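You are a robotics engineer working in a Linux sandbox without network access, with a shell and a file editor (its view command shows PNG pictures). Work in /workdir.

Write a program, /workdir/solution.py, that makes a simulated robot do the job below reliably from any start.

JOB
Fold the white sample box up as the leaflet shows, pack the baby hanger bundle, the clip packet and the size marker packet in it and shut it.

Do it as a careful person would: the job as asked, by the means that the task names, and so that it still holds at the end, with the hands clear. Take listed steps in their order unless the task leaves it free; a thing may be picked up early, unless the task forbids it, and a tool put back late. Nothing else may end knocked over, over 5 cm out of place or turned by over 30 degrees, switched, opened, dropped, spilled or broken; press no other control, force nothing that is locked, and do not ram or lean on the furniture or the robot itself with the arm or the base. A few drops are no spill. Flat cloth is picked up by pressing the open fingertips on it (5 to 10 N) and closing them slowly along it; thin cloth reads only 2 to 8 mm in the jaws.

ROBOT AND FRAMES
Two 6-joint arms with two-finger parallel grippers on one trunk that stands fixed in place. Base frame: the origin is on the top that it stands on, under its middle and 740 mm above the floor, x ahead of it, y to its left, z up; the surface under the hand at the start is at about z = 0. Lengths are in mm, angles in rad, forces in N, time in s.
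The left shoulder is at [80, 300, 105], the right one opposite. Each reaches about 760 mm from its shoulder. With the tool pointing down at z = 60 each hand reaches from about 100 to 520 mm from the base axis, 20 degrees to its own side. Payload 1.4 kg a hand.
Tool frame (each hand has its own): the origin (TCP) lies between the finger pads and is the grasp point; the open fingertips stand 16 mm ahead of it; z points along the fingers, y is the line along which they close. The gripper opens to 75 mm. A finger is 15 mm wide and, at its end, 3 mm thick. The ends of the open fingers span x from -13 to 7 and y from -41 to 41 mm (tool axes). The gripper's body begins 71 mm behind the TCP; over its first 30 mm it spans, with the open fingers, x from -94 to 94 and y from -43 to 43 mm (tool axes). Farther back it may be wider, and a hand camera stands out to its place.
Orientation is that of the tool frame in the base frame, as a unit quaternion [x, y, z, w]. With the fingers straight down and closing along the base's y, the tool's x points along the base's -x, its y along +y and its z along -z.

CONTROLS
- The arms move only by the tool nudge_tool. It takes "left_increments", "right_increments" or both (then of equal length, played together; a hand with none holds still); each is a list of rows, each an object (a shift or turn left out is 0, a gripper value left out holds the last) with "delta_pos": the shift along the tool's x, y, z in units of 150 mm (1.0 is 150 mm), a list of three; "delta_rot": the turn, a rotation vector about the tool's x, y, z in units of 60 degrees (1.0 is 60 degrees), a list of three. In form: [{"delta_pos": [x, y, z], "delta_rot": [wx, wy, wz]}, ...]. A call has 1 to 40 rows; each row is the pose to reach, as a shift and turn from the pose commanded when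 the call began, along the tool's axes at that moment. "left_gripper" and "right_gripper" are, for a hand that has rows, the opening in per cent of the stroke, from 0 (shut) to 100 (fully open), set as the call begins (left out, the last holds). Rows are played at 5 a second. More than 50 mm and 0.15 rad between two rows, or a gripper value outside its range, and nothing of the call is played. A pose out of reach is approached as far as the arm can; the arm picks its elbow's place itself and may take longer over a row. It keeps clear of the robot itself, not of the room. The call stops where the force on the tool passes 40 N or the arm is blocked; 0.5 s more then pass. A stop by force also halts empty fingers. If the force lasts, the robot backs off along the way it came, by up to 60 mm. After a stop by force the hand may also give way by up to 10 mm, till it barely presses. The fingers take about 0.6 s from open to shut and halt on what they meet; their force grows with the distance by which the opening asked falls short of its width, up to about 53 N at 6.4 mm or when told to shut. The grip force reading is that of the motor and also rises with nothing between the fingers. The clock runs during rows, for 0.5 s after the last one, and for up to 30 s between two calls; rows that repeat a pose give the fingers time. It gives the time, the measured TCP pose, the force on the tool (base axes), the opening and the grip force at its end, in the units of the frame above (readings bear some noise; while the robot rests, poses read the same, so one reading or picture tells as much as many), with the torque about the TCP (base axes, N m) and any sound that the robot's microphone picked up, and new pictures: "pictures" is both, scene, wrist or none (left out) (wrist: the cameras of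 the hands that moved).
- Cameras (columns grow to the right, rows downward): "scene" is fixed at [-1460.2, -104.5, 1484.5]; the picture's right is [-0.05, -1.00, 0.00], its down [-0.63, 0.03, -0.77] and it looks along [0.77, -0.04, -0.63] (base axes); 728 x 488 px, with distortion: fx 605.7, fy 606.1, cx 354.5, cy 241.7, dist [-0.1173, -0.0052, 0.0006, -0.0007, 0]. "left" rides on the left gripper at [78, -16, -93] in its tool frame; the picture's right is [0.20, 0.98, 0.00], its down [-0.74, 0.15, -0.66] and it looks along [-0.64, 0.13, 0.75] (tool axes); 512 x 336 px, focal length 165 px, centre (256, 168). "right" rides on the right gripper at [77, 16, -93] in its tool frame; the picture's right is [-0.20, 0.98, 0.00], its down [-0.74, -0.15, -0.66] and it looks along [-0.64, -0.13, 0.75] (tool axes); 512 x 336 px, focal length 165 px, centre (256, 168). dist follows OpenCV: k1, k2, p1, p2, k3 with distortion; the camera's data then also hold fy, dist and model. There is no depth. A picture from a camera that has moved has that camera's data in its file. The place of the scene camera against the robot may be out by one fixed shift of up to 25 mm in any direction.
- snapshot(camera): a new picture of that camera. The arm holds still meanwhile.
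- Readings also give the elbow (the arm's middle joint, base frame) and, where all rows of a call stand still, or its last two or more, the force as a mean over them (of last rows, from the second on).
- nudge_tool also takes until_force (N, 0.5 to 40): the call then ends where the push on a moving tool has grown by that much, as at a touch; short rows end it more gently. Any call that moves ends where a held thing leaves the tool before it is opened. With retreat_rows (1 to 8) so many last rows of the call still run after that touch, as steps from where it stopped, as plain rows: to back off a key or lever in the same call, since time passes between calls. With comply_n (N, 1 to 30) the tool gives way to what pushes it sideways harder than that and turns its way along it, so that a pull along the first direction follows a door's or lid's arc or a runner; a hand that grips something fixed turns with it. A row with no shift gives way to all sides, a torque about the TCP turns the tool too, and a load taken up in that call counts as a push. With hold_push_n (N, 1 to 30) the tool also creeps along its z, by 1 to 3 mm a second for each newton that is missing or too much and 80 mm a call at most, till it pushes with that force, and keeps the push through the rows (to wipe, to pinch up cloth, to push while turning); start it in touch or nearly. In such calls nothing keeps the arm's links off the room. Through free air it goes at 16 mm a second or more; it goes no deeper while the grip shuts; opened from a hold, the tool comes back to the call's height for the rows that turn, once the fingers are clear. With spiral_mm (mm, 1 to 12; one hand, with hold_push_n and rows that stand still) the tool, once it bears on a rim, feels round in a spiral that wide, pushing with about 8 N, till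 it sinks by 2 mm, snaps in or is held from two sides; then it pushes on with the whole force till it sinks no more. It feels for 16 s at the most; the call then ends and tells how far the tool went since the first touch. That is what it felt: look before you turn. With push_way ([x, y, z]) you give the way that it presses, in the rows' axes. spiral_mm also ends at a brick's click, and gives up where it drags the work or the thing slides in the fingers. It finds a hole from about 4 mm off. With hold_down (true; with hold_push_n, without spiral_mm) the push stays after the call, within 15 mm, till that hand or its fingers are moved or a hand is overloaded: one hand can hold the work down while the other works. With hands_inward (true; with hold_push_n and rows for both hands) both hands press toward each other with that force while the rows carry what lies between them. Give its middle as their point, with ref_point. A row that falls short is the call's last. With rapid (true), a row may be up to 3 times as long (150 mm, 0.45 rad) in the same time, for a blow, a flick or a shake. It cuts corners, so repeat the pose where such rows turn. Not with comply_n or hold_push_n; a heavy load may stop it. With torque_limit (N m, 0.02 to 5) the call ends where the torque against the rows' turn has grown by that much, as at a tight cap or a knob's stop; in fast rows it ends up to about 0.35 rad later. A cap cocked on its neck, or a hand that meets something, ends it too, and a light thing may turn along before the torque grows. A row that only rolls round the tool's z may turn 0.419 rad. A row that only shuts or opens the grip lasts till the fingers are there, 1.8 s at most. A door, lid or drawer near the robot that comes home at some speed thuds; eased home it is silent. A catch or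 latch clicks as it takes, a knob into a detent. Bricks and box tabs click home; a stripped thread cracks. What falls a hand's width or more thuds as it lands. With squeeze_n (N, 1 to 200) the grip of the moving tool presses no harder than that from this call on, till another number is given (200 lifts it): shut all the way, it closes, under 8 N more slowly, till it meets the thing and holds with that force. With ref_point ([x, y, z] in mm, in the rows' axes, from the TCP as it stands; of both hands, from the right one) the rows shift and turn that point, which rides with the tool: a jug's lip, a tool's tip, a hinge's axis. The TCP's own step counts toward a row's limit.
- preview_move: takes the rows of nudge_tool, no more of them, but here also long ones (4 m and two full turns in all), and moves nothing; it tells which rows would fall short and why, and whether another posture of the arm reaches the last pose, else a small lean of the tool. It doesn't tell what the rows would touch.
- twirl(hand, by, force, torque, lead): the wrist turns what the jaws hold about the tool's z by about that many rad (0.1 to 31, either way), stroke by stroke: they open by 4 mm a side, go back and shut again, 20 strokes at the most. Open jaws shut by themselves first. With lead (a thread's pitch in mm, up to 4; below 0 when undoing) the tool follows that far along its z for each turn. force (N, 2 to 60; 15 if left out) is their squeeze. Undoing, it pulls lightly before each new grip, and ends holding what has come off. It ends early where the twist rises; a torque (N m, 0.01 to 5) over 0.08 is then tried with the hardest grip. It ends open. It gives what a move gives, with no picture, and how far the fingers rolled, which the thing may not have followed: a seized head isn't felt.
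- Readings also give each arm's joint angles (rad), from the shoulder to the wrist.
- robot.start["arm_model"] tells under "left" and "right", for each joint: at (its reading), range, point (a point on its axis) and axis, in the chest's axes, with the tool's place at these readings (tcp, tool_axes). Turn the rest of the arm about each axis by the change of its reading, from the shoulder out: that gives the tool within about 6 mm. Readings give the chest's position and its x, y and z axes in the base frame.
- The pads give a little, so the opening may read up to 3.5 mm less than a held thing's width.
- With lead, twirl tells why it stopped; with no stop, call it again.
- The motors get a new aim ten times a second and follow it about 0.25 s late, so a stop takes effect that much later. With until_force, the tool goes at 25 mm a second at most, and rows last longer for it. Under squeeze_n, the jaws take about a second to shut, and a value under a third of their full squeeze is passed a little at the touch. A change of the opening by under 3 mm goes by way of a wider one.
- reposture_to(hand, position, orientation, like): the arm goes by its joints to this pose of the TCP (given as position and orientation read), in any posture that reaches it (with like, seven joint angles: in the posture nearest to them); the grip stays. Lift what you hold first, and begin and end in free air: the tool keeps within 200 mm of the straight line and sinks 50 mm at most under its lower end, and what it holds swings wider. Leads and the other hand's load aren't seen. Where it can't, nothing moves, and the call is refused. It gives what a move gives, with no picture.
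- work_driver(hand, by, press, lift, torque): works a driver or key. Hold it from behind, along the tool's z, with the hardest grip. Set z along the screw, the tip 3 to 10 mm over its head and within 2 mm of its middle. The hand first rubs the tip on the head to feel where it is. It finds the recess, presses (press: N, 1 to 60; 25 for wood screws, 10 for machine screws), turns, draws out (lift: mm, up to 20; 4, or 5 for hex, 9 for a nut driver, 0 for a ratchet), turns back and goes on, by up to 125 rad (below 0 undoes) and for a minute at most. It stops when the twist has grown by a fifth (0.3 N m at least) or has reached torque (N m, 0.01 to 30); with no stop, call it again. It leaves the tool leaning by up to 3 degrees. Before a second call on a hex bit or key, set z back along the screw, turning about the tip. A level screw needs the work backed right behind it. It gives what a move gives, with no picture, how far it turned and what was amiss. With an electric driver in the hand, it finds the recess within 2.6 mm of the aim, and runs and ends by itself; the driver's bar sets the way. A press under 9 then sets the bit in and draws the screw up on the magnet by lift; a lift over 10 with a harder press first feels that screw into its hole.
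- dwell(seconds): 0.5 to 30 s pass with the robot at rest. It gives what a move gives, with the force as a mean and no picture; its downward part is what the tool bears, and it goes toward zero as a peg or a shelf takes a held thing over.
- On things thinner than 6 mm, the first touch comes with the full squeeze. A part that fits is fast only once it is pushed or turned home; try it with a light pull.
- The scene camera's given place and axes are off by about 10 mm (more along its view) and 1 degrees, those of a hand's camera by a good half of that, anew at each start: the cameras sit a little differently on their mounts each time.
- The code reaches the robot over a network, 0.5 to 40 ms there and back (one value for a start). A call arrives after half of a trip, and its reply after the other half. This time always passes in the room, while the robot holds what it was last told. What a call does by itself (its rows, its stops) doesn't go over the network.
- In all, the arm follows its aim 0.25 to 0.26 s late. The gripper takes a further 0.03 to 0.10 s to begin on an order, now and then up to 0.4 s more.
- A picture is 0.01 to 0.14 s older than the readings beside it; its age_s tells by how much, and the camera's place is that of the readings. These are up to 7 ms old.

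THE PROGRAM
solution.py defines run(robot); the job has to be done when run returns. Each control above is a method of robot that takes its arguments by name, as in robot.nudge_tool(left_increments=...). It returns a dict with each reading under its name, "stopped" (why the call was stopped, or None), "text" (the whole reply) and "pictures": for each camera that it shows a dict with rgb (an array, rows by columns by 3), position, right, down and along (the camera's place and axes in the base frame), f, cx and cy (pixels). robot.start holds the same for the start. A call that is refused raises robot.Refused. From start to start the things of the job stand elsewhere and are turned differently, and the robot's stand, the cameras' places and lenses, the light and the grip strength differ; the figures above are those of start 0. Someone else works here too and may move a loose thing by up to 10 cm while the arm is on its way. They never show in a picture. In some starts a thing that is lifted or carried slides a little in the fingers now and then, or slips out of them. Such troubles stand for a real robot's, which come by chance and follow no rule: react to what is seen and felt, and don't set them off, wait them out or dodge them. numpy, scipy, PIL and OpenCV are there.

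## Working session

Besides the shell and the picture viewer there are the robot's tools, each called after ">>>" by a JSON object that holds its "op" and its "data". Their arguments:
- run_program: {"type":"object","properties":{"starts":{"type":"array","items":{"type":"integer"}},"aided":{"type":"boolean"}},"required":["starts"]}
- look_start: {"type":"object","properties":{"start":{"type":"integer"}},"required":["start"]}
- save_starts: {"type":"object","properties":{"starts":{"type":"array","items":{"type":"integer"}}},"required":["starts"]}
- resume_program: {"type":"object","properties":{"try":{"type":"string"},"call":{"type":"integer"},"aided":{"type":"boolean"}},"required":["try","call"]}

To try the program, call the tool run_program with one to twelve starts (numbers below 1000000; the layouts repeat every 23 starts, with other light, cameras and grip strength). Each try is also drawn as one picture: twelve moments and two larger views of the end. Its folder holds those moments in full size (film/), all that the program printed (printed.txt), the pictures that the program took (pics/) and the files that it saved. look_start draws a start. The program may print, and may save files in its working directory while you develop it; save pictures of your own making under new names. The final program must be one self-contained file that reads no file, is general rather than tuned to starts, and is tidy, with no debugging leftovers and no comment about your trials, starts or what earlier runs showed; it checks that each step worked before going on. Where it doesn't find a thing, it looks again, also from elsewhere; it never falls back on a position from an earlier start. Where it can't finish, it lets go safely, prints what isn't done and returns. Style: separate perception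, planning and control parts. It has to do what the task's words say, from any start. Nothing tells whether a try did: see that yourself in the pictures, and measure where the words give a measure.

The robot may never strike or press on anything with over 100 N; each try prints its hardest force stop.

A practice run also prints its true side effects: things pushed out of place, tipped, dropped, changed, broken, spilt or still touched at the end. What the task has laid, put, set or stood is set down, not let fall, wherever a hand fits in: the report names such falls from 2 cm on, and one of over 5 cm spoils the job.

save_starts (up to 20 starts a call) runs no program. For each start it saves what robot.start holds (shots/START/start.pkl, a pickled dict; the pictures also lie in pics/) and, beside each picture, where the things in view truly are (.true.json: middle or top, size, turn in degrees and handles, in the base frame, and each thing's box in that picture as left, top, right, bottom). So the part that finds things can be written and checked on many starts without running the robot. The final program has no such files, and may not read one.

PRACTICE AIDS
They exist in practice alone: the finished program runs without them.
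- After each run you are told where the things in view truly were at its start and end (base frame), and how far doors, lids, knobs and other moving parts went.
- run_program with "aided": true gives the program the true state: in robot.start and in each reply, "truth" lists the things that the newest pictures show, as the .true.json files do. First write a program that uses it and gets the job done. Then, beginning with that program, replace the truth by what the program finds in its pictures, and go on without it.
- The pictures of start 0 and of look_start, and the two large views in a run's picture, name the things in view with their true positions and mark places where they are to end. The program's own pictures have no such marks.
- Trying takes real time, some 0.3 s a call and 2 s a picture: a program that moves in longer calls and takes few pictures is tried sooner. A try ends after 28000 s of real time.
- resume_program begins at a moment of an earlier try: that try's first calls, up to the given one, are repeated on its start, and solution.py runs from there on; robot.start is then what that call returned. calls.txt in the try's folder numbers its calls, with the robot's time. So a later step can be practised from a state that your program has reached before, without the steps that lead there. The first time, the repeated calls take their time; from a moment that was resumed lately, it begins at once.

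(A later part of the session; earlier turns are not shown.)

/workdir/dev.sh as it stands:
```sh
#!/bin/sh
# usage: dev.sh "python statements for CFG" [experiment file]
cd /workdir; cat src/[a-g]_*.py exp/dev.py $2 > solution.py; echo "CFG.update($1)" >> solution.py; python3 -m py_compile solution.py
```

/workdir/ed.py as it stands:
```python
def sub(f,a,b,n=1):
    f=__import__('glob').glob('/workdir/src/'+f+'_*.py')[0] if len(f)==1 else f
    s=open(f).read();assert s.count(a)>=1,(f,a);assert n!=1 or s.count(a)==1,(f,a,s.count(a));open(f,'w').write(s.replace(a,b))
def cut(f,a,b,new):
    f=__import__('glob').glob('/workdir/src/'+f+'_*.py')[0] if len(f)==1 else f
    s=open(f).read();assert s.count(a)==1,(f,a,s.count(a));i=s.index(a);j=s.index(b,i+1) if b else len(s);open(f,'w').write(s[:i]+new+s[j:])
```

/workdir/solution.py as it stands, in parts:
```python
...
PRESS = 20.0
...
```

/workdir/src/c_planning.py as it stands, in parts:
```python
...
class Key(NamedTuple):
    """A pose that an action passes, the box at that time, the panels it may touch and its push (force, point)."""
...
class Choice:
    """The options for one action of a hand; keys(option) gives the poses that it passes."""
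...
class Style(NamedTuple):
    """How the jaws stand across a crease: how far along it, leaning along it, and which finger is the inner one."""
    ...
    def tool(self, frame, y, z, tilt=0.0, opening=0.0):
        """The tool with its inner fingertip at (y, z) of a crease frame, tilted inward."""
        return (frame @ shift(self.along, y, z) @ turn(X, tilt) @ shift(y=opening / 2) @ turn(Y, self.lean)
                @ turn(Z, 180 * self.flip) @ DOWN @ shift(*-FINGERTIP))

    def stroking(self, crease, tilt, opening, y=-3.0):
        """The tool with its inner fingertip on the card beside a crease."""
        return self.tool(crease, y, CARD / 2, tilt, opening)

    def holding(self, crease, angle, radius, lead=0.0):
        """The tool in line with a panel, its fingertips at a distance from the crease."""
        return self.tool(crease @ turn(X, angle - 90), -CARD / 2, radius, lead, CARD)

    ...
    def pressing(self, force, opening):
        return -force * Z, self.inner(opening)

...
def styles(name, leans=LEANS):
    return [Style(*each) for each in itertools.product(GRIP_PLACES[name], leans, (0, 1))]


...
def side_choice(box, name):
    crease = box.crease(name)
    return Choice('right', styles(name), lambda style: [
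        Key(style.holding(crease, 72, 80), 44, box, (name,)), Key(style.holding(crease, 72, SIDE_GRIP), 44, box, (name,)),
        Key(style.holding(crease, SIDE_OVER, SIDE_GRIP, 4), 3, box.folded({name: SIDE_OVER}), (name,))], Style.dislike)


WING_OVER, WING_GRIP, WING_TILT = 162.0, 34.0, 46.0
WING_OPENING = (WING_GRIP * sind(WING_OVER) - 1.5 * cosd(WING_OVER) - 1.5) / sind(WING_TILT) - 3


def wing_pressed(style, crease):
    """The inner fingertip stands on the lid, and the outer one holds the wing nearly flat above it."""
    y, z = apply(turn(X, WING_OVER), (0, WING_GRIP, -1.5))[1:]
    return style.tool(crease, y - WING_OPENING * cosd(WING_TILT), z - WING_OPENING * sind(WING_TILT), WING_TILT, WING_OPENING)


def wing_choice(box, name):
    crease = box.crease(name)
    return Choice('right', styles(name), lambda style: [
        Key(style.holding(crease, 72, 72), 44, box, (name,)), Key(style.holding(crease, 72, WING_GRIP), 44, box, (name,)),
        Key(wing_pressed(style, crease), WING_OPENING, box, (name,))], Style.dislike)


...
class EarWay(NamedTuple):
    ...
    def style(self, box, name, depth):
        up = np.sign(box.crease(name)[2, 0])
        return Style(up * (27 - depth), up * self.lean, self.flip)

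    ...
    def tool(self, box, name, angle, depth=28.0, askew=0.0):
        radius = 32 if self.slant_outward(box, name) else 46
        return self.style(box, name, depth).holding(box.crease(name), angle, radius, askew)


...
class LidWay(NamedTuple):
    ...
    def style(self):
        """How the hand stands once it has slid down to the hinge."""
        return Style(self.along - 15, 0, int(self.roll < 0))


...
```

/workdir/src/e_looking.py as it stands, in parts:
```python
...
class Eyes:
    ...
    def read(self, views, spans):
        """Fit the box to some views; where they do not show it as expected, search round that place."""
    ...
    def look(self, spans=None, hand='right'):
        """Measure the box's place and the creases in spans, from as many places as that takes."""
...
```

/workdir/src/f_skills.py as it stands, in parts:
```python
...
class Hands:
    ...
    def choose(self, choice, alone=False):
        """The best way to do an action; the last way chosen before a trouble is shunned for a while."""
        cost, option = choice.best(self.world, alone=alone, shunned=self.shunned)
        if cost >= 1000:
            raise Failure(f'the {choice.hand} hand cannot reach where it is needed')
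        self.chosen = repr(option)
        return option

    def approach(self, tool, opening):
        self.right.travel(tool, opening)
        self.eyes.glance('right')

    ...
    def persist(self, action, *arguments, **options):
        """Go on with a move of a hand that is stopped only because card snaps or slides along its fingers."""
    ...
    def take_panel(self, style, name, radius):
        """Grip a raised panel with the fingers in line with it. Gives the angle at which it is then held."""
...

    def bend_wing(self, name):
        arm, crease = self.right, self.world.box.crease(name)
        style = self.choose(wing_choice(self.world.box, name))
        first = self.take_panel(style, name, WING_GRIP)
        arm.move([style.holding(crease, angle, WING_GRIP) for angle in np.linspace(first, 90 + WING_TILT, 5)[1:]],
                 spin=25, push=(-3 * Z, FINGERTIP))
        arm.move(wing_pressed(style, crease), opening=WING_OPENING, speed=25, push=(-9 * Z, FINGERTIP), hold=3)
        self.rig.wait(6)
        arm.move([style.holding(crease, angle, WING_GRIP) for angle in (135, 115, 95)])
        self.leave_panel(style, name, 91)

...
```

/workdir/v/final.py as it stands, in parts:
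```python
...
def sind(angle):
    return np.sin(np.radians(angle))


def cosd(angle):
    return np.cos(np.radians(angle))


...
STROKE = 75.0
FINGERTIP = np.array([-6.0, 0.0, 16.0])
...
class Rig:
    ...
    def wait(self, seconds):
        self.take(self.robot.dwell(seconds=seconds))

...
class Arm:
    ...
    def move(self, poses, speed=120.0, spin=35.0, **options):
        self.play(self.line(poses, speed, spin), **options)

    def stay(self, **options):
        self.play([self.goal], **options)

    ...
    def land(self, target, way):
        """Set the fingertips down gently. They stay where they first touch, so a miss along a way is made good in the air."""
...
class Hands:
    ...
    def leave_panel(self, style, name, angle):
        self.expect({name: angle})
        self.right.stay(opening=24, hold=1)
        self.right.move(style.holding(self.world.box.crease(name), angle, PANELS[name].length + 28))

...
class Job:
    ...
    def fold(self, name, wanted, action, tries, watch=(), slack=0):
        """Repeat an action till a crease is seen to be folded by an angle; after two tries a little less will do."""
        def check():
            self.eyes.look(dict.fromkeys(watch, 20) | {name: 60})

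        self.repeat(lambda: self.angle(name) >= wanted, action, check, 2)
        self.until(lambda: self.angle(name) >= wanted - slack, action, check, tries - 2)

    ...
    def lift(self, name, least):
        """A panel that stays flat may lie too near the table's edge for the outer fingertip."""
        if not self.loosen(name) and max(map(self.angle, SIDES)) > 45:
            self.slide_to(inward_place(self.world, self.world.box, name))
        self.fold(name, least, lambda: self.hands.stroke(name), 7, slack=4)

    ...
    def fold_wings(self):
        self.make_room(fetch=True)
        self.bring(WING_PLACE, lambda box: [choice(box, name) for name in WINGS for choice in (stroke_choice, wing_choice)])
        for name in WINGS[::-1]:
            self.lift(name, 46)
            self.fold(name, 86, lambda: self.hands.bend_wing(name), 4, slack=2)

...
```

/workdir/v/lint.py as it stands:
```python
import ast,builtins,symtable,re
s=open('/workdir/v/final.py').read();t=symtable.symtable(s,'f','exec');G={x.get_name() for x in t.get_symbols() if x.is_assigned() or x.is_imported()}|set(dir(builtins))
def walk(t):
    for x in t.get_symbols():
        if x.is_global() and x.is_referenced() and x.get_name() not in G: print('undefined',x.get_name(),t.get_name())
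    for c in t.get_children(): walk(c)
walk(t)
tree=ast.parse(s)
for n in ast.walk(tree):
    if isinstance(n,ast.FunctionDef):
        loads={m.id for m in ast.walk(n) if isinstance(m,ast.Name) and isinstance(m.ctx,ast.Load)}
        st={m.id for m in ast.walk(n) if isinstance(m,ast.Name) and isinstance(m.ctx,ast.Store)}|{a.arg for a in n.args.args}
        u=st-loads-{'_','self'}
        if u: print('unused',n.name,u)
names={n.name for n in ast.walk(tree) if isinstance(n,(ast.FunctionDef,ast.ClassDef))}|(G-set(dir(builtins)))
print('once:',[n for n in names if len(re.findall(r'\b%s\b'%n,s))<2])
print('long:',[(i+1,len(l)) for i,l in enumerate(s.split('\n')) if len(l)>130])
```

```bash
cd /workdir && python3 - <<'E'
from ed import *
sub('c','''WING_OPENING = (WING_GRIP * sind(WING_OVER) - 1.5 * cosd(WING_OVER) - 1.5) / sind(WING_TILT) - 3
''','''WING_OPENING = (WING_GRIP * sind(WING_OVER) - 1.5 * cosd(WING_OVER) - 1.5) / sind(WING_TILT) - 3
WING_STEEP, WING_FOOT, WING_PRESS = 70.0, -42.0, 12.0
WING_SWEEP = ((10, STROKE), (24, 52), (37, 37), (WING_TILT, 24), (WING_TILT, WING_OPENING))
''')
sub('c','''    crease = box.crease(name)
    return Choice('right', styles(name), lambda style: [
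        Key(style.holding(crease, 72, 72), 44, box, (name,)), Key(style.holding(crease, 72, WING_GRIP), 44, box, (name,)),
''','''    crease = box.crease(name)
    if box.angles[name] > WING_STEEP:
        return Choice('right', styles(name), lambda style: [
            Key(style.tool(crease, WING_FOOT, 66, *WING_SWEEP[0]), STROKE, box, (name,)),
            *[Key(style.stroking(crease, *step, WING_FOOT), step[1], box, (name,)) for step in WING_SWEEP[::2]]], Style.dislike)
    return Choice('right', styles(name), lambda style: [
        Key(style.holding(crease, 72, 72), 44, box, (name,)), Key(style.holding(crease, 72, WING_GRIP), 44, box, (name,)),
''')
cut('f','    def bend_wing(self, name):','        self.rig.wait(6)','''    def turn_wing(self, style, name):
        """Take a wing between the fingertips and turn it over."""
        arm, crease = self.right, self.world.box.crease(name)
        first = self.take_panel(style, name, WING_GRIP)
        arm.move([style.holding(crease, angle, WING_GRIP) for angle in np.linspace(first, 90 + WING_TILT, 5)[1:]],
                 spin=25, push=(-3 * Z, FINGERTIP))
        arm.move(wing_pressed(style, crease), opening=WING_OPENING, speed=25, push=(-9 * Z, FINGERTIP), hold=3)

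    def sweep_wing(self, style, name):
        """One fingertip stands on the lid, so that the box cannot slide off, and the other sweeps a steep wing over."""
        arm, crease = self.right, self.world.box.crease(name)
        self.approach(style.tool(crease, WING_FOOT, 66, *WING_SWEEP[0]), STROKE)
        arm.land(style.stroking(crease, *WING_SWEEP[0], WING_FOOT), crease[:3, 1])
        arm.stay(push=style.pressing(WING_PRESS, STROKE))
        for tilt, opening in WING_SWEEP[1:]:
            self.persist(arm.move, style.stroking(crease, tilt, opening, WING_FOOT), opening=opening, speed=25, spin=25,
                         push=style.pressing(WING_PRESS, opening), hold=1)

    def bend_wing(self, name):
        """Hold a wing nearly flat over the lid, so that it stands upright when it has sprung back."""
        arm, crease = self.right, self.world.box.crease(name)
        bring_over = self.sweep_wing if self.world.box.angles[name] > WING_STEEP else self.turn_wing
        bring_over(self.choose(wing_choice(self.world.box, name)), name)
''')
sub('g',"lambda: self.hands.bend_wing(name), 4, slack=2)","lambda: self.hands.bend_wing(name), 6, slack=2)")
E
sed -n '/def bend_wing/,/def bend_ear/p;/def persist/,/^$/p' src/f_skills.py; sed -n 112,135p exp/dev.py
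echo "WING_STEEP=0.0" > exp/w.py; ./dev.sh "last=8,resume=('076_start132',650,8)" exp/w.py
```

```text
    def persist(self, action, *arguments, **options):
        """Go on with a move of a hand that is stopped only because card snaps or slides along its fingers."""
        pinned = self.left.pushing and action.__self__ is self.right
        for _ in range(9):
            with contextlib.suppress(Stopped):
                if pinned and not self.left.pushing:
                    self.pin()
                return action(*arguments, **options)
        raise Stopped('a hand is stopped again and again')

    def bend_wing(self, name):
        """Hold a wing nearly flat over the lid, so that it stands upright when it has sprung back."""
        arm, crease = self.right, self.world.box.crease(name)
        bring_over = self.sweep_wing if self.world.box.angles[name] > WING_STEEP else self.turn_wing
        bring_over(self.choose(wing_choice(self.world.box, name)), name)
        self.rig.wait(6)
        arm.move([style.holding(crease, angle, WING_GRIP) for angle in (135, 115, 95)])
        self.leave_panel(style, name, 91)

    def bend_ear(self, name):
    r=pickle.load(open(f'{folder}/views/{n:04d}.pkl','rb'));v=View(r['picture']|{'rgb':cv2.imdecode(r['picture']['rgb'],1)},r['screens'],r['camera'] if r['camera'] in HANDS else None,r['joints'],r['opening']);v.n=n;return v
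def set_state(w,st): w.box=st['box'] and Box(*st['box']);w.leaflet=st['leaflet'];w.items=dict(st['items']);w.errors=dict(st['errors'])
def run(robot):
    t0=time.time();D.step=0;D.home=os.getcwd();ck=None
    resumed=robot.start['clock']>1
    if CFG['resume'] and resumed:
        rs=CFG['resume'] if isinstance(CFG['resume'],list) else [CFG['resume']];cks=[pickle.load(open('/workdir/runs/%s/ck/%04d.pkl'%r[:2],'rb')) for r in rs]
        i=np.argmin([sum(np.linalg.norm(tool_pose(h,c['arms'][h]['read'])[:3,3]-robot.start[h+'_position']) for h in HANDS) for c in cks]);ck=cks[i];D.n=ck['n'];D.th=ck['th']
        if len(rs[i])>2: CFG['rlast']=rs[i][2]
    job=D.job=Job(Rig(Proxy(robot),World()))
    if ck:
        set_state(job.world,ck['world']);D.step=ck['step'];D.G=ck['G'];D.home=ck['home'];job.eyes.surveyed=[load_view(D.home,n) for n in ck['surveyed']]
        for h,a in job.rig.arms.items():
            for k in('goal','lead','give','command','trim'): setattr(a,k,ck['arms'][h][k])
        job.rig.wait(.5)
    try:
        if 'experiment' in globals() and resumed: experiment(job)
        else:
            if ck and job.world.box: job.eyes.look()
            for D.step,(what,step) in list(enumerate(job.steps()))[max(D.step,CFG['first']):(CFG.get('rlast',99) if resumed else CFG['last'])+1]:
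                checkpoint('step');say('==',D.step,what,'t%.0f'%D.clock)
                try: step()
                except Failure as e:
                    if D.step not in(10,11): raise
```

```bash
cd /workdir && cat > exp/w.py <<'E'
def experiment(job):
    global WING_STEEP
    h=job.hands; job.eyes.look()
    WING_STEEP=0.0
    h.bend_wing('right lid wing'); job.eyes.look({'right lid wing':60})
    WING_STEEP=70.0
    n='left lid wing'; job.lift(n,46)
    style=h.choose(wing_choice(job.world.box,n)); crease=job.world.box.crease(n)
    first=h.take_panel(style,n,WING_GRIP)
    h.right.move([style.holding(crease,a,WING_GRIP) for a in np.linspace(first,135,5)[1:]],spin=25,push=(-3*Z,FINGERTIP)); job.rig.wait(6)
    h.right.move([style.holding(crease,a,WING_GRIP) for a in (115,95,77)]); h.leave_panel(style,n,77); job.eyes.look({n:60})
    job.fold(n,86,lambda:h.bend_wing(n),3,slack=2)
E
./dev.sh "last=8,resume=('076_start132',650,8)" exp/w.py; sed -n 648,652p runs/076_start132/calls.txt
```

```text
648 1184.8 s nudge_tool
649 1185.8 s dwell
650 1185.8 s snapshot
651 1191.1 s nudge_tool
652 1192.1 s dwell
```

>>> {"op": "resume_program", "data": {"try": "076_start132", "call": 650, "aided": true}}

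```text
start 132: the program ran to its end; ended at 1211 s after 14 calls; force stops 0; side effects: samples lid is still touched; samples right dust is still touched; picture: runs/077_start132/film.png
truly, at the start (base frame, mm): white sample box middle [255.0, -413.0, 2.0], turned 56.0 degrees; baby hanger bundle middle [251.0, 11.0, 8.0], turned 47.0 degrees; white sample box inside top [254.0, -412.0, 3.0], turned 56.0 degrees; clip packet middle [391.0, 124.0, 9.0], turned -124.0 degrees; size marker packet middle [578.0, -511.0, 9.0], turned 41.0 degrees; white sample box left front ear middle [274.0, -596.0, 2.0], turned to -0.0 degrees (shut 90.0, open 0.0); white sample box left side middle [176.0, -530.0, 2.0], turned to 0.0 degrees (shut 90.0, open 0.0); white sample box left back ear middle [79.0, -464.0, 2.0], turned to 0.0 degrees (shut 90.0, open 0.0); white sample box front wall middle [355.0, -481.0, 2.0], turned to -0.0 degrees (shut 90.0, open 0.0); white sample box wall top middle [382.0, -499.0, 2.0], turned to -0.0 degrees (shut 90.0, open 0.0); white sample box inner wall middle [409.0, -517.0, 2.0], turned to -0.0 degrees (shut 90.0, open 0.0); white sample box back wall middle [155.0, -346.0, 2.0], turned to -0.0 degrees (shut 90.0, open 0.0); white sample box left lid wing middle [-16.0, -387.0, 2.0], turned to 0.0 degrees (shut 90.0, open 0.0); white sample box right front ear middle [431.0, -363.0, 2.0], turned to -0.0 degrees (shut 90.0, open 0.0); white sample box right side middle [334.0, -297.0, 2.0], turned to 0.0 degrees (shut 90.0, open 0.0); white sample box lid middle [59.0, -281.0, 2.0], turned to 0.0 degrees (shut 90.0, open 0.0)
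truly, at the end (base frame, mm): white sample box middle [489.0, -521.0, 2.0], turned 57.0 degrees; baby hanger bundle middle [282.0, 77.0, 8.0], turned 60.0 degrees; white sample box inside top [488.0, -520.0, 3.0], turned 57.0 degrees; clip packet middle [391.0, 124.0, 9.0], turned -124.0 degrees; size marker packet middle [200.0, 138.0, 9.0], turned 59.0 degrees; white sample box right lid wing middle [336.0, -316.0, 15.0], turned to 144.5 degrees (shut 90.0, open 0.0); white sample box lid middle [291.0, -392.0, 2.0], turned to 0.0 degrees (shut 90.0, open 0.0); white sample box lid flap middle [198.0, -331.0, 2.0], turned to 0.2 degrees (shut 90.0, open 0.0); white sample box back wall middle [388.0, -455.0, 2.0], turned to -0.0 degrees (shut 90.0, open 0.0); white sample box right back ear middle [457.0, -403.0, 30.0], turned to 84.0 degrees (shut 90.0, open 0.0); white sample box left lid wing middle [217.0, -499.0, 2.0], turned to 0.3 degrees (shut 90.0, open 0.0); white sample box left back ear middle [368.0, -541.0, 31.0], turned to 84.5 degrees (shut 90.0, open 0.0); leaflet middle [501.0, -152.0, 133.0], turned -48.0 degrees; white sample box right side middle [550.0, -428.0, 31.0], turned to 91.2 degrees (shut 90.0, open 0.0); white sample box left side middle [428.0, -615.0, 31.0], turned to 89.0 degrees (shut 90.0, open 0.0); white sample box inner wall middle [560.0, -567.0, 32.0], turned to 101.4 degrees (shut 90.0, open 0.0)
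truly, parts that move: white sample box left front ear turns from 90 (shut) to 0 (open) degrees: -0 at the start, -27.8 to 148.5 on the way, 89.6 at the end; white sample box left side turns from 90 (shut) to 0 (open) degrees: 0 at the start, 0 to 147.8 on the way, 89 at the end; white sample box left back ear turns from 90 (shut) to 0 (open) degrees: 0 at the start, -27.8 to 150.9 on the way, 84.5 at the end; white sample box front wall turns from 90 (shut) to 0 (open) degrees: -0 at the start, -0.2 to 90.6 on the way, 89.7 at the end; white sample box wall top turns from 90 (shut) to 0 (open) degrees: -0 at the start, -0.8 to 80.4 on the way, 77.8 at the end; white sample box inner wall turns from 90 (shut) to 0 (open) degrees: -0 at the start, -0.5 to 141.8 on the way, 101.4 at the end; white sample box back wall turns from 90 (shut) to 0 (open) degrees: -0 at the start, -3.1 to 3.8 on the way, -0 at the end; white sample box left lid wing turns from 90 (shut) to 0 (open) degrees: 0 at the start, 0 to 0.4 on the way, 0.3 at the end
664 FAIL step 8 NameError("name 'style' is not defined") [('experiment', 3284), ('bend_wing', 2570)]
664 sim 1211 real 20 cpu 3 mem 173
```

```bash
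cd /workdir; python3 - <<'E'
from ed import *
s=open('src/f_skills.py').read()
old='''        bring_over = self.sweep_wing if self.world.box.angles[name] > WING_STEEP else self.turn_wing
        bring_over(self.choose(wing_choice(self.world.box, name)), name)
'''
if old in s:
    sub('f',old,'''        style = self.choose(wing_choice(self.world.box, name))
        bring_over = self.sweep_wing if self.world.box.angles[name] > WING_STEEP else self.turn_wing
        bring_over(style, name)
''')
E
cut -c1-150 runs/077_start132/full.txt | tail -22; sed -n '/def turn_wing/,/def bend_ear/p' src/f_skills.py; grep -n "WING_STEEP\|WING_SWEEP =" src/c_planning.py; grep -n "wing = " src/a_geometry.py; ls runs | tail -3
```

```text
662   r:sweep_wing:2561 tip[90 249 11] e[4 -2 -1]2d F[5 1 12] g22.3 (702 -54 57) rlw=128
663   r:sweep_wing:2561 tip[87 249 7] e[6 -2 0]2d F[4 1 9] g10.4  rlw=146
664 FAIL step 8 NameError("name 'style' is not defined") [('experiment', 3284), ('bend_wing', 2570)]
664 Traceback (most recent call last):
  File "solution.py", line 3255, in run
    if 'experiment' in globals() and resumed: experiment(job)
                                              ~~~~~~~~~~^^^^^
  File "solution.py", line 3284, in experiment
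    h.bend_wing('right lid wing'); job.eyes.look({'right lid wing':60})
    ~~~~~~~~~~~^^^^^^^^^^^^^^^^^^
  File "solution.py", line 3169, in <lambda>
    old=getattr(cls,name);setattr(cls,name,lambda *a,**k:f(old,*a,**k))
                                                         ~^^^^^^^^^^^^
  File "solution.py", line 3234, in _
    checkpoint(old.__name__);say(' >',old.__name__,*[x if isinstance(x,(str,int,float)) else UV(x) if getattr(x,'shape',0)==(4,4) else getattr(x,'hand
                                                                                                                                                      
  File "solution.py", line 2570, in bend_wing
    arm.move([style.holding(crease, angle, WING_GRIP) for angle in (135, 115, 95)])
              ^^^^^
NameError: name 'style' is not defined. Did you mean: 'Style'?

664 sim 1211 real 20 cpu 3 mem 173
    def turn_wing(self, style, name):
        """Take a wing between the fingertips and turn it over."""
        arm, crease = self.right, self.world.box.crease(name)
        first = self.take_panel(style, name, WING_GRIP)
        arm.move([style.holding(crease, angle, WING_GRIP) for angle in np.linspace(first, 90 + WING_TILT, 5)[1:]],
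                 spin=25, push=(-3 * Z, FINGERTIP))
        arm.move(wing_pressed(style, crease), opening=WING_OPENING, speed=25, push=(-9 * Z, FINGERTIP), hold=3)

    def sweep_wing(self, style, name):
        """One fingertip stands on the lid, so that the box cannot slide off, and the other sweeps a steep wing over."""
        arm, crease = self.right, self.world.box.crease(name)
        self.approach(style.tool(crease, WING_FOOT, 66, *WING_SWEEP[0]), STROKE)
        arm.land(style.stroking(crease, *WING_SWEEP[0], WING_FOOT), crease[:3, 1])
        arm.stay(push=style.pressing(WING_PRESS, STROKE))
        for tilt, opening in WING_SWEEP[1:]:
            self.persist(arm.move, style.stroking(crease, tilt, opening, WING_FOOT), opening=opening, speed=25, spin=25,
                         push=style.pressing(WING_PRESS, opening), hold=1)

    def bend_wing(self, name):
        """Hold a wing nearly flat over the lid, so that it stands upright when it has sprung back."""
        arm, crease = self.right, self.world.box.crease(name)
        style = self.choose(wing_choice(self.world.box, name))
        bring_over = self.sweep_wing if self.world.box.angles[name] > WING_STEEP else self.turn_wing
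        bring_over(style, name)
        self.rig.wait(6)
        arm.move([style.holding(crease, angle, WING_GRIP) for angle in (135, 115, 95)])
        self.leave_panel(style, name, 91)

    def bend_ear(self, name):
517:WING_STEEP, WING_FOOT, WING_PRESS = 70.0, -42.0, 12.0
518:WING_SWEEP = ((10, STROKE), (24, 52), (37, 37), (WING_TILT, 24), (WING_TILT, WING_OPENING))
529:    if box.angles[name] > WING_STEEP:
150:    swing = np.arctan2(wrist[..., 1], wrist[..., 0])
281:    wing = [(107.1, 155.9), (121.2, 159.5), (135.8, 173.5), (157.4, 211.2), (157.4, 297.1), (107.1, 317.0)]
075_start145
076_start132
077_start132
```

```bash
cd /workdir; grep -E "sweep_wing|land|> bend|travel|approach" runs/077_start132/full.txt | cut -c1-130 | head -14
```

```text
654  > bend_wing right lid wing
654  > sweep_wing  right lid wing
655   r:travel:2163 tip[100 254 74] e[0 1 0]1d F[1 -4 1] g74.9 (700 -49 55) fw=90 wt=78 iw=101 ls=89 lfe=90 lbe=84 rs=91 rlw=68 rf
658   r:land:2177 tip[99 253 11] e[-1 0 4]1d F[0 0 5] g74.9 
659   r:sweep_wing:2559 tip[99 253 9] e[-1 -1 3]1d F[-2 1 18] g74.6 
660   r:sweep_wing:2561 tip[87 252 15] e[1 -1 1]1d F[3 -2 9] g51.6 (699 -49 55) rlw=98
661   r:sweep_wing:2561 tip[94 251 14] e[4 -1 0]1d F[3 -1 11] g36.1 (702 -52 57) rlw=109
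662   r:sweep_wing:2561 tip[90 249 11] e[4 -2 -1]2d F[5 1 12] g22.3 (702 -54 57) rlw=128
663   r:sweep_wing:2561 tip[87 249 7] e[6 -2 0]2d F[4 1 9] g10.4  rlw=146
```

```bash
cd /workdir && python3 - <<'E'
from ed import *
sub('c',"WING_STEEP, WING_FOOT, WING_PRESS = 70.0, -42.0, 12.0","WING_STEEP, WING_FOOT = 70.0, -50.0")
sub('c',"WING_SWEEP = ((10, STROKE), (24, 52), (37, 37), (WING_TILT, 24), (WING_TILT, WING_OPENING))","WING_SWEEP = ((0, STROKE), (25, STROKE), (38, 56), (WING_TILT, 41), (WING_TILT, 26), (WING_TILT, WING_OPENING))")
sub('c',"for step in WING_SWEEP[::2]]","for step in WING_SWEEP]")
sub('f',"style.pressing(WING_PRESS, STROKE)","style.pressing(PRESS, STROKE)")
sub('f',"opening=opening, speed=25, spin=25,\n                         push=style.pressing(WING_PRESS, opening)","opening=opening, squeeze=17, spin=25,\n                         push=style.pressing(PRESS, opening)")
E
./dev.sh "last=8,resume=('076_start132',650,8)" exp/w.py; grep -c WING_PRESS solution.py
```

```text
0
```

>>> {"op": "resume_program", "data": {"try": "076_start132", "call": 650, "aided": true}}

```text
start 132: the program ran to its end; ended at 1374 s after 111 calls; force stops 0; side effects: none; picture: runs/078_start132/film.png
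truly, at the start (base frame, mm): white sample box middle [255.0, -413.0, 2.0], turned 56.0 degrees; baby hanger bundle middle [251.0, 11.0, 8.0], turned 47.0 degrees; white sample box inside top [254.0, -412.0, 3.0], turned 56.0 degrees; clip packet middle [391.0, 124.0, 9.0], turned -124.0 degrees; size marker packet middle [578.0, -511.0, 9.0], turned 41.0 degrees; white sample box left front ear middle [274.0, -596.0, 2.0], turned to -0.0 degrees (shut 90.0, open 0.0); white sample box left side middle [176.0, -530.0, 2.0], turned to 0.0 degrees (shut 90.0, open 0.0); white sample box left back ear middle [79.0, -464.0, 2.0], turned to 0.0 degrees (shut 90.0, open 0.0); white sample box front wall middle [355.0, -481.0, 2.0], turned to -0.0 degrees (shut 90.0, open 0.0); white sample box wall top middle [382.0, -499.0, 2.0], turned to -0.0 degrees (shut 90.0, open 0.0); white sample box inner wall middle [409.0, -517.0, 2.0], turned to -0.0 degrees (shut 90.0, open 0.0); white sample box back wall middle [155.0, -346.0, 2.0], turned to -0.0 degrees (shut 90.0, open 0.0); white sample box left lid wing middle [-16.0, -387.0, 2.0], turned to 0.0 degrees (shut 90.0, open 0.0); white sample box right front ear middle [431.0, -363.0, 2.0], turned to -0.0 degrees (shut 90.0, open 0.0); white sample box right side middle [334.0, -297.0, 2.0], turned to 0.0 degrees (shut 90.0, open 0.0); white sample box lid middle [59.0, -281.0, 2.0], turned to 0.0 degrees (shut 90.0, open 0.0)
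truly, at the end (base frame, mm): white sample box middle [494.0, -516.0, 2.0], turned 56.0 degrees; baby hanger bundle middle [282.0, 77.0, 8.0], turned 60.0 degrees; white sample box inside top [492.0, -515.0, 3.0], turned 56.0 degrees; clip packet middle [391.0, 124.0, 9.0], turned -124.0 degrees; size marker packet middle [200.0, 138.0, 9.0], turned 59.0 degrees; white sample box left back ear middle [372.0, -533.0, 31.0], turned to 84.5 degrees (shut 90.0, open 0.0); white sample box back wall middle [394.0, -448.0, 2.0], turned to 0.0 degrees (shut 90.0, open 0.0); white sample box left lid wing middle [236.0, -468.0, 24.0], turned to 95.1 degrees (shut 90.0, open 0.0); white sample box lid middle [298.0, -383.0, 2.0], turned to -0.0 degrees (shut 90.0, open 0.0); white sample box right back ear middle [464.0, -397.0, 30.0], turned to 83.9 degrees (shut 90.0, open 0.0); white sample box right lid wing middle [354.0, -294.0, 24.0], turned to 95.9 degrees (shut 90.0, open 0.0); white sample box left side middle [430.0, -609.0, 31.0], turned to 88.9 degrees (shut 90.0, open 0.0); white sample box lid flap middle [207.0, -321.0, 2.0], turned to 0.3 degrees (shut 90.0, open 0.0); white sample box right side middle [556.0, -425.0, 31.0], turned to 91.1 degrees (shut 90.0, open 0.0); white sample box wall top middle [567.0, -566.0, 60.0], turned to 77.6 degrees (shut 90.0, open 0.0); white sample box inner wall middle [564.0, -564.0, 32.0], turned to 101.6 degrees (shut 90.0, open 0.0)
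truly, parts that move: white sample box left front ear turns from 90 (shut) to 0 (open) degrees: -0 at the start, -0 to 89.6 on the way, 89.6 at the end; white sample box left side turns from 90 (shut) to 0 (open) degrees: 0 at the start, 0 to 89 on the way, 88.9 at the end; white sample box left back ear turns from 90 (shut) to 0 (open) degrees: 0 at the start, 0 to 84.5 on the way, 84.5 at the end; white sample box front wall turns from 90 (shut) to 0 (open) degrees: -0 at the start, -0 to 89.7 on the way, 89.7 at the end; white sample box wall top turns from 90 (shut) to 0 (open) degrees: -0 at the start, -0 to 77.8 on the way, 77.6 at the end; white sample box inner wall turns from 90 (shut) to 0 (open) degrees: -0 at the start, -0 to 101.6 on the way, 101.6 at the end; white sample box back wall turns from 90 (shut) to 0 (open) degrees: -0 at the start, -0.1 to -0 on the way, 0 at the end; white sample box left lid wing turns from 90 (shut) to 0 (open) degrees: 0 at the start, 0 to 169.7 on the way, 95.1 at the end
761 END 
761 sim 1374 real 179 cpu 9 mem 229
```

```bash
cd /workdir && cp bak/solution75.py solution.py; grep -E "sweep_wing|bend_wing|r:land|r:experiment|FAIL|!!" runs/078_start132/full.txt | cut -c1-110 | head -50
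```

```text
654  > bend_wing right lid wing
654  > sweep_wing  right lid wing
658   r:land:2177 tip[92 251 4] e[-1 -2 4]1d F[0 -1 6] g74.9 
659   r:sweep_wing:2559 tip[93 251 2] e[0 -2 2]1d F[-1 0 23] g74.9 
660   r:sweep_wing:2561 tip[85 251 18] e[-4 -2 -1]2d F[2 -1 18] g74.3  rlw=82
661   r:sweep_wing:2561 tip[75 250 18] e[-2 -2 -2]2d F[0 0 22] g55.5  rlw=109
662   r:sweep_wing:2561 tip[68 250 16] e[-2 -3 -2]1d F[1 -1 23] g40.5  rlw=128
663   r:sweep_wing:2561 tip[64 249 11] e[0 -4 -2]1d F[1 -1 20] g24.7  rlw=147
664   r:sweep_wing:2561 tip[61 249 5] e[2 -4 -2]1d F[2 -1 21] g10.2  rlw=167
666   r:bend_wing:2571 tip[110 250 37] e[3 -2 1]2d F[-3 3 -1] g10.5 (700 -49 56) rlw=96
678   r:land:2177 tip[-135 255 2] e[0 0 4]0d F[1 -1 7] g62.6 
687   r:land:2177 tip[-139 255 3] e[-1 1 4]0d F[2 0 6] g69.9 
707   r:land:2177 tip[-134 254 4] e[-1 0 4]0d F[-2 1 7] g56.9 
727   r:experiment:3290 tip[-85 254 25] e[1 0 0]1d F[-2 1 4] g2.1 (701 -47 55) llw=134
729   r:experiment:3291 tip[-114 256 35] e[-1 1 0]0d F[2 4 -2] g2.1 (701 -48 56) llw=77
742  > bend_wing left lid wing
742  > sweep_wing  left lid wing
746   r:land:2177 tip[-94 253 4] e[0 -1 4]0d F[0 -2 8] g75.0 
747   r:sweep_wing:2559 tip[-95 253 2] e[-2 -1 2]0d F[0 0 25] g75.0 
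748   r:sweep_wing:2561 tip[-87 252 18] e[2 -1 -1]1d F[-2 2 19] g74.3  llw=80
749   r:sweep_wing:2561 tip[-76 251 19] e[2 -2 -1]1d F[-3 2 20] g55.5  llw=108
750   r:sweep_wing:2561 tip[-67 251 16] e[3 -2 -2]1d F[-4 1 19] g38.9 (702 -49 56) llw=129
751   r:sweep_wing:2561 tip[-62 251 10] e[2 -3 -2]1d F[-4 3 19] g23.4  llw=149
752   r:sweep_wing:2561 tip[-59 250 4] e[1 -4 -3]1d F[-5 1 18] g7.5 (701 -48 56) llw=170
754   r:bend_wing:2571 tip[-107 254 36] e[-3 -1 1]2d F[0 0 -3] g11.5 (702 -47 56) llw=95
```

```bash
cd /workdir && cat src/[a-g]_*.py > v/final.py; python3 v/lint.py; cp -r src bak/src79; cp v/final.py solution.py; cp solution.py bak/solution79.py; python3 -c "import solution"; diff bak/solution75.py solution.py | grep -c '^[<>]'; grep -n -E "open\(|pickle|truth|CFG" solution.py
```

```text
once: ['run']
long: []
29
```

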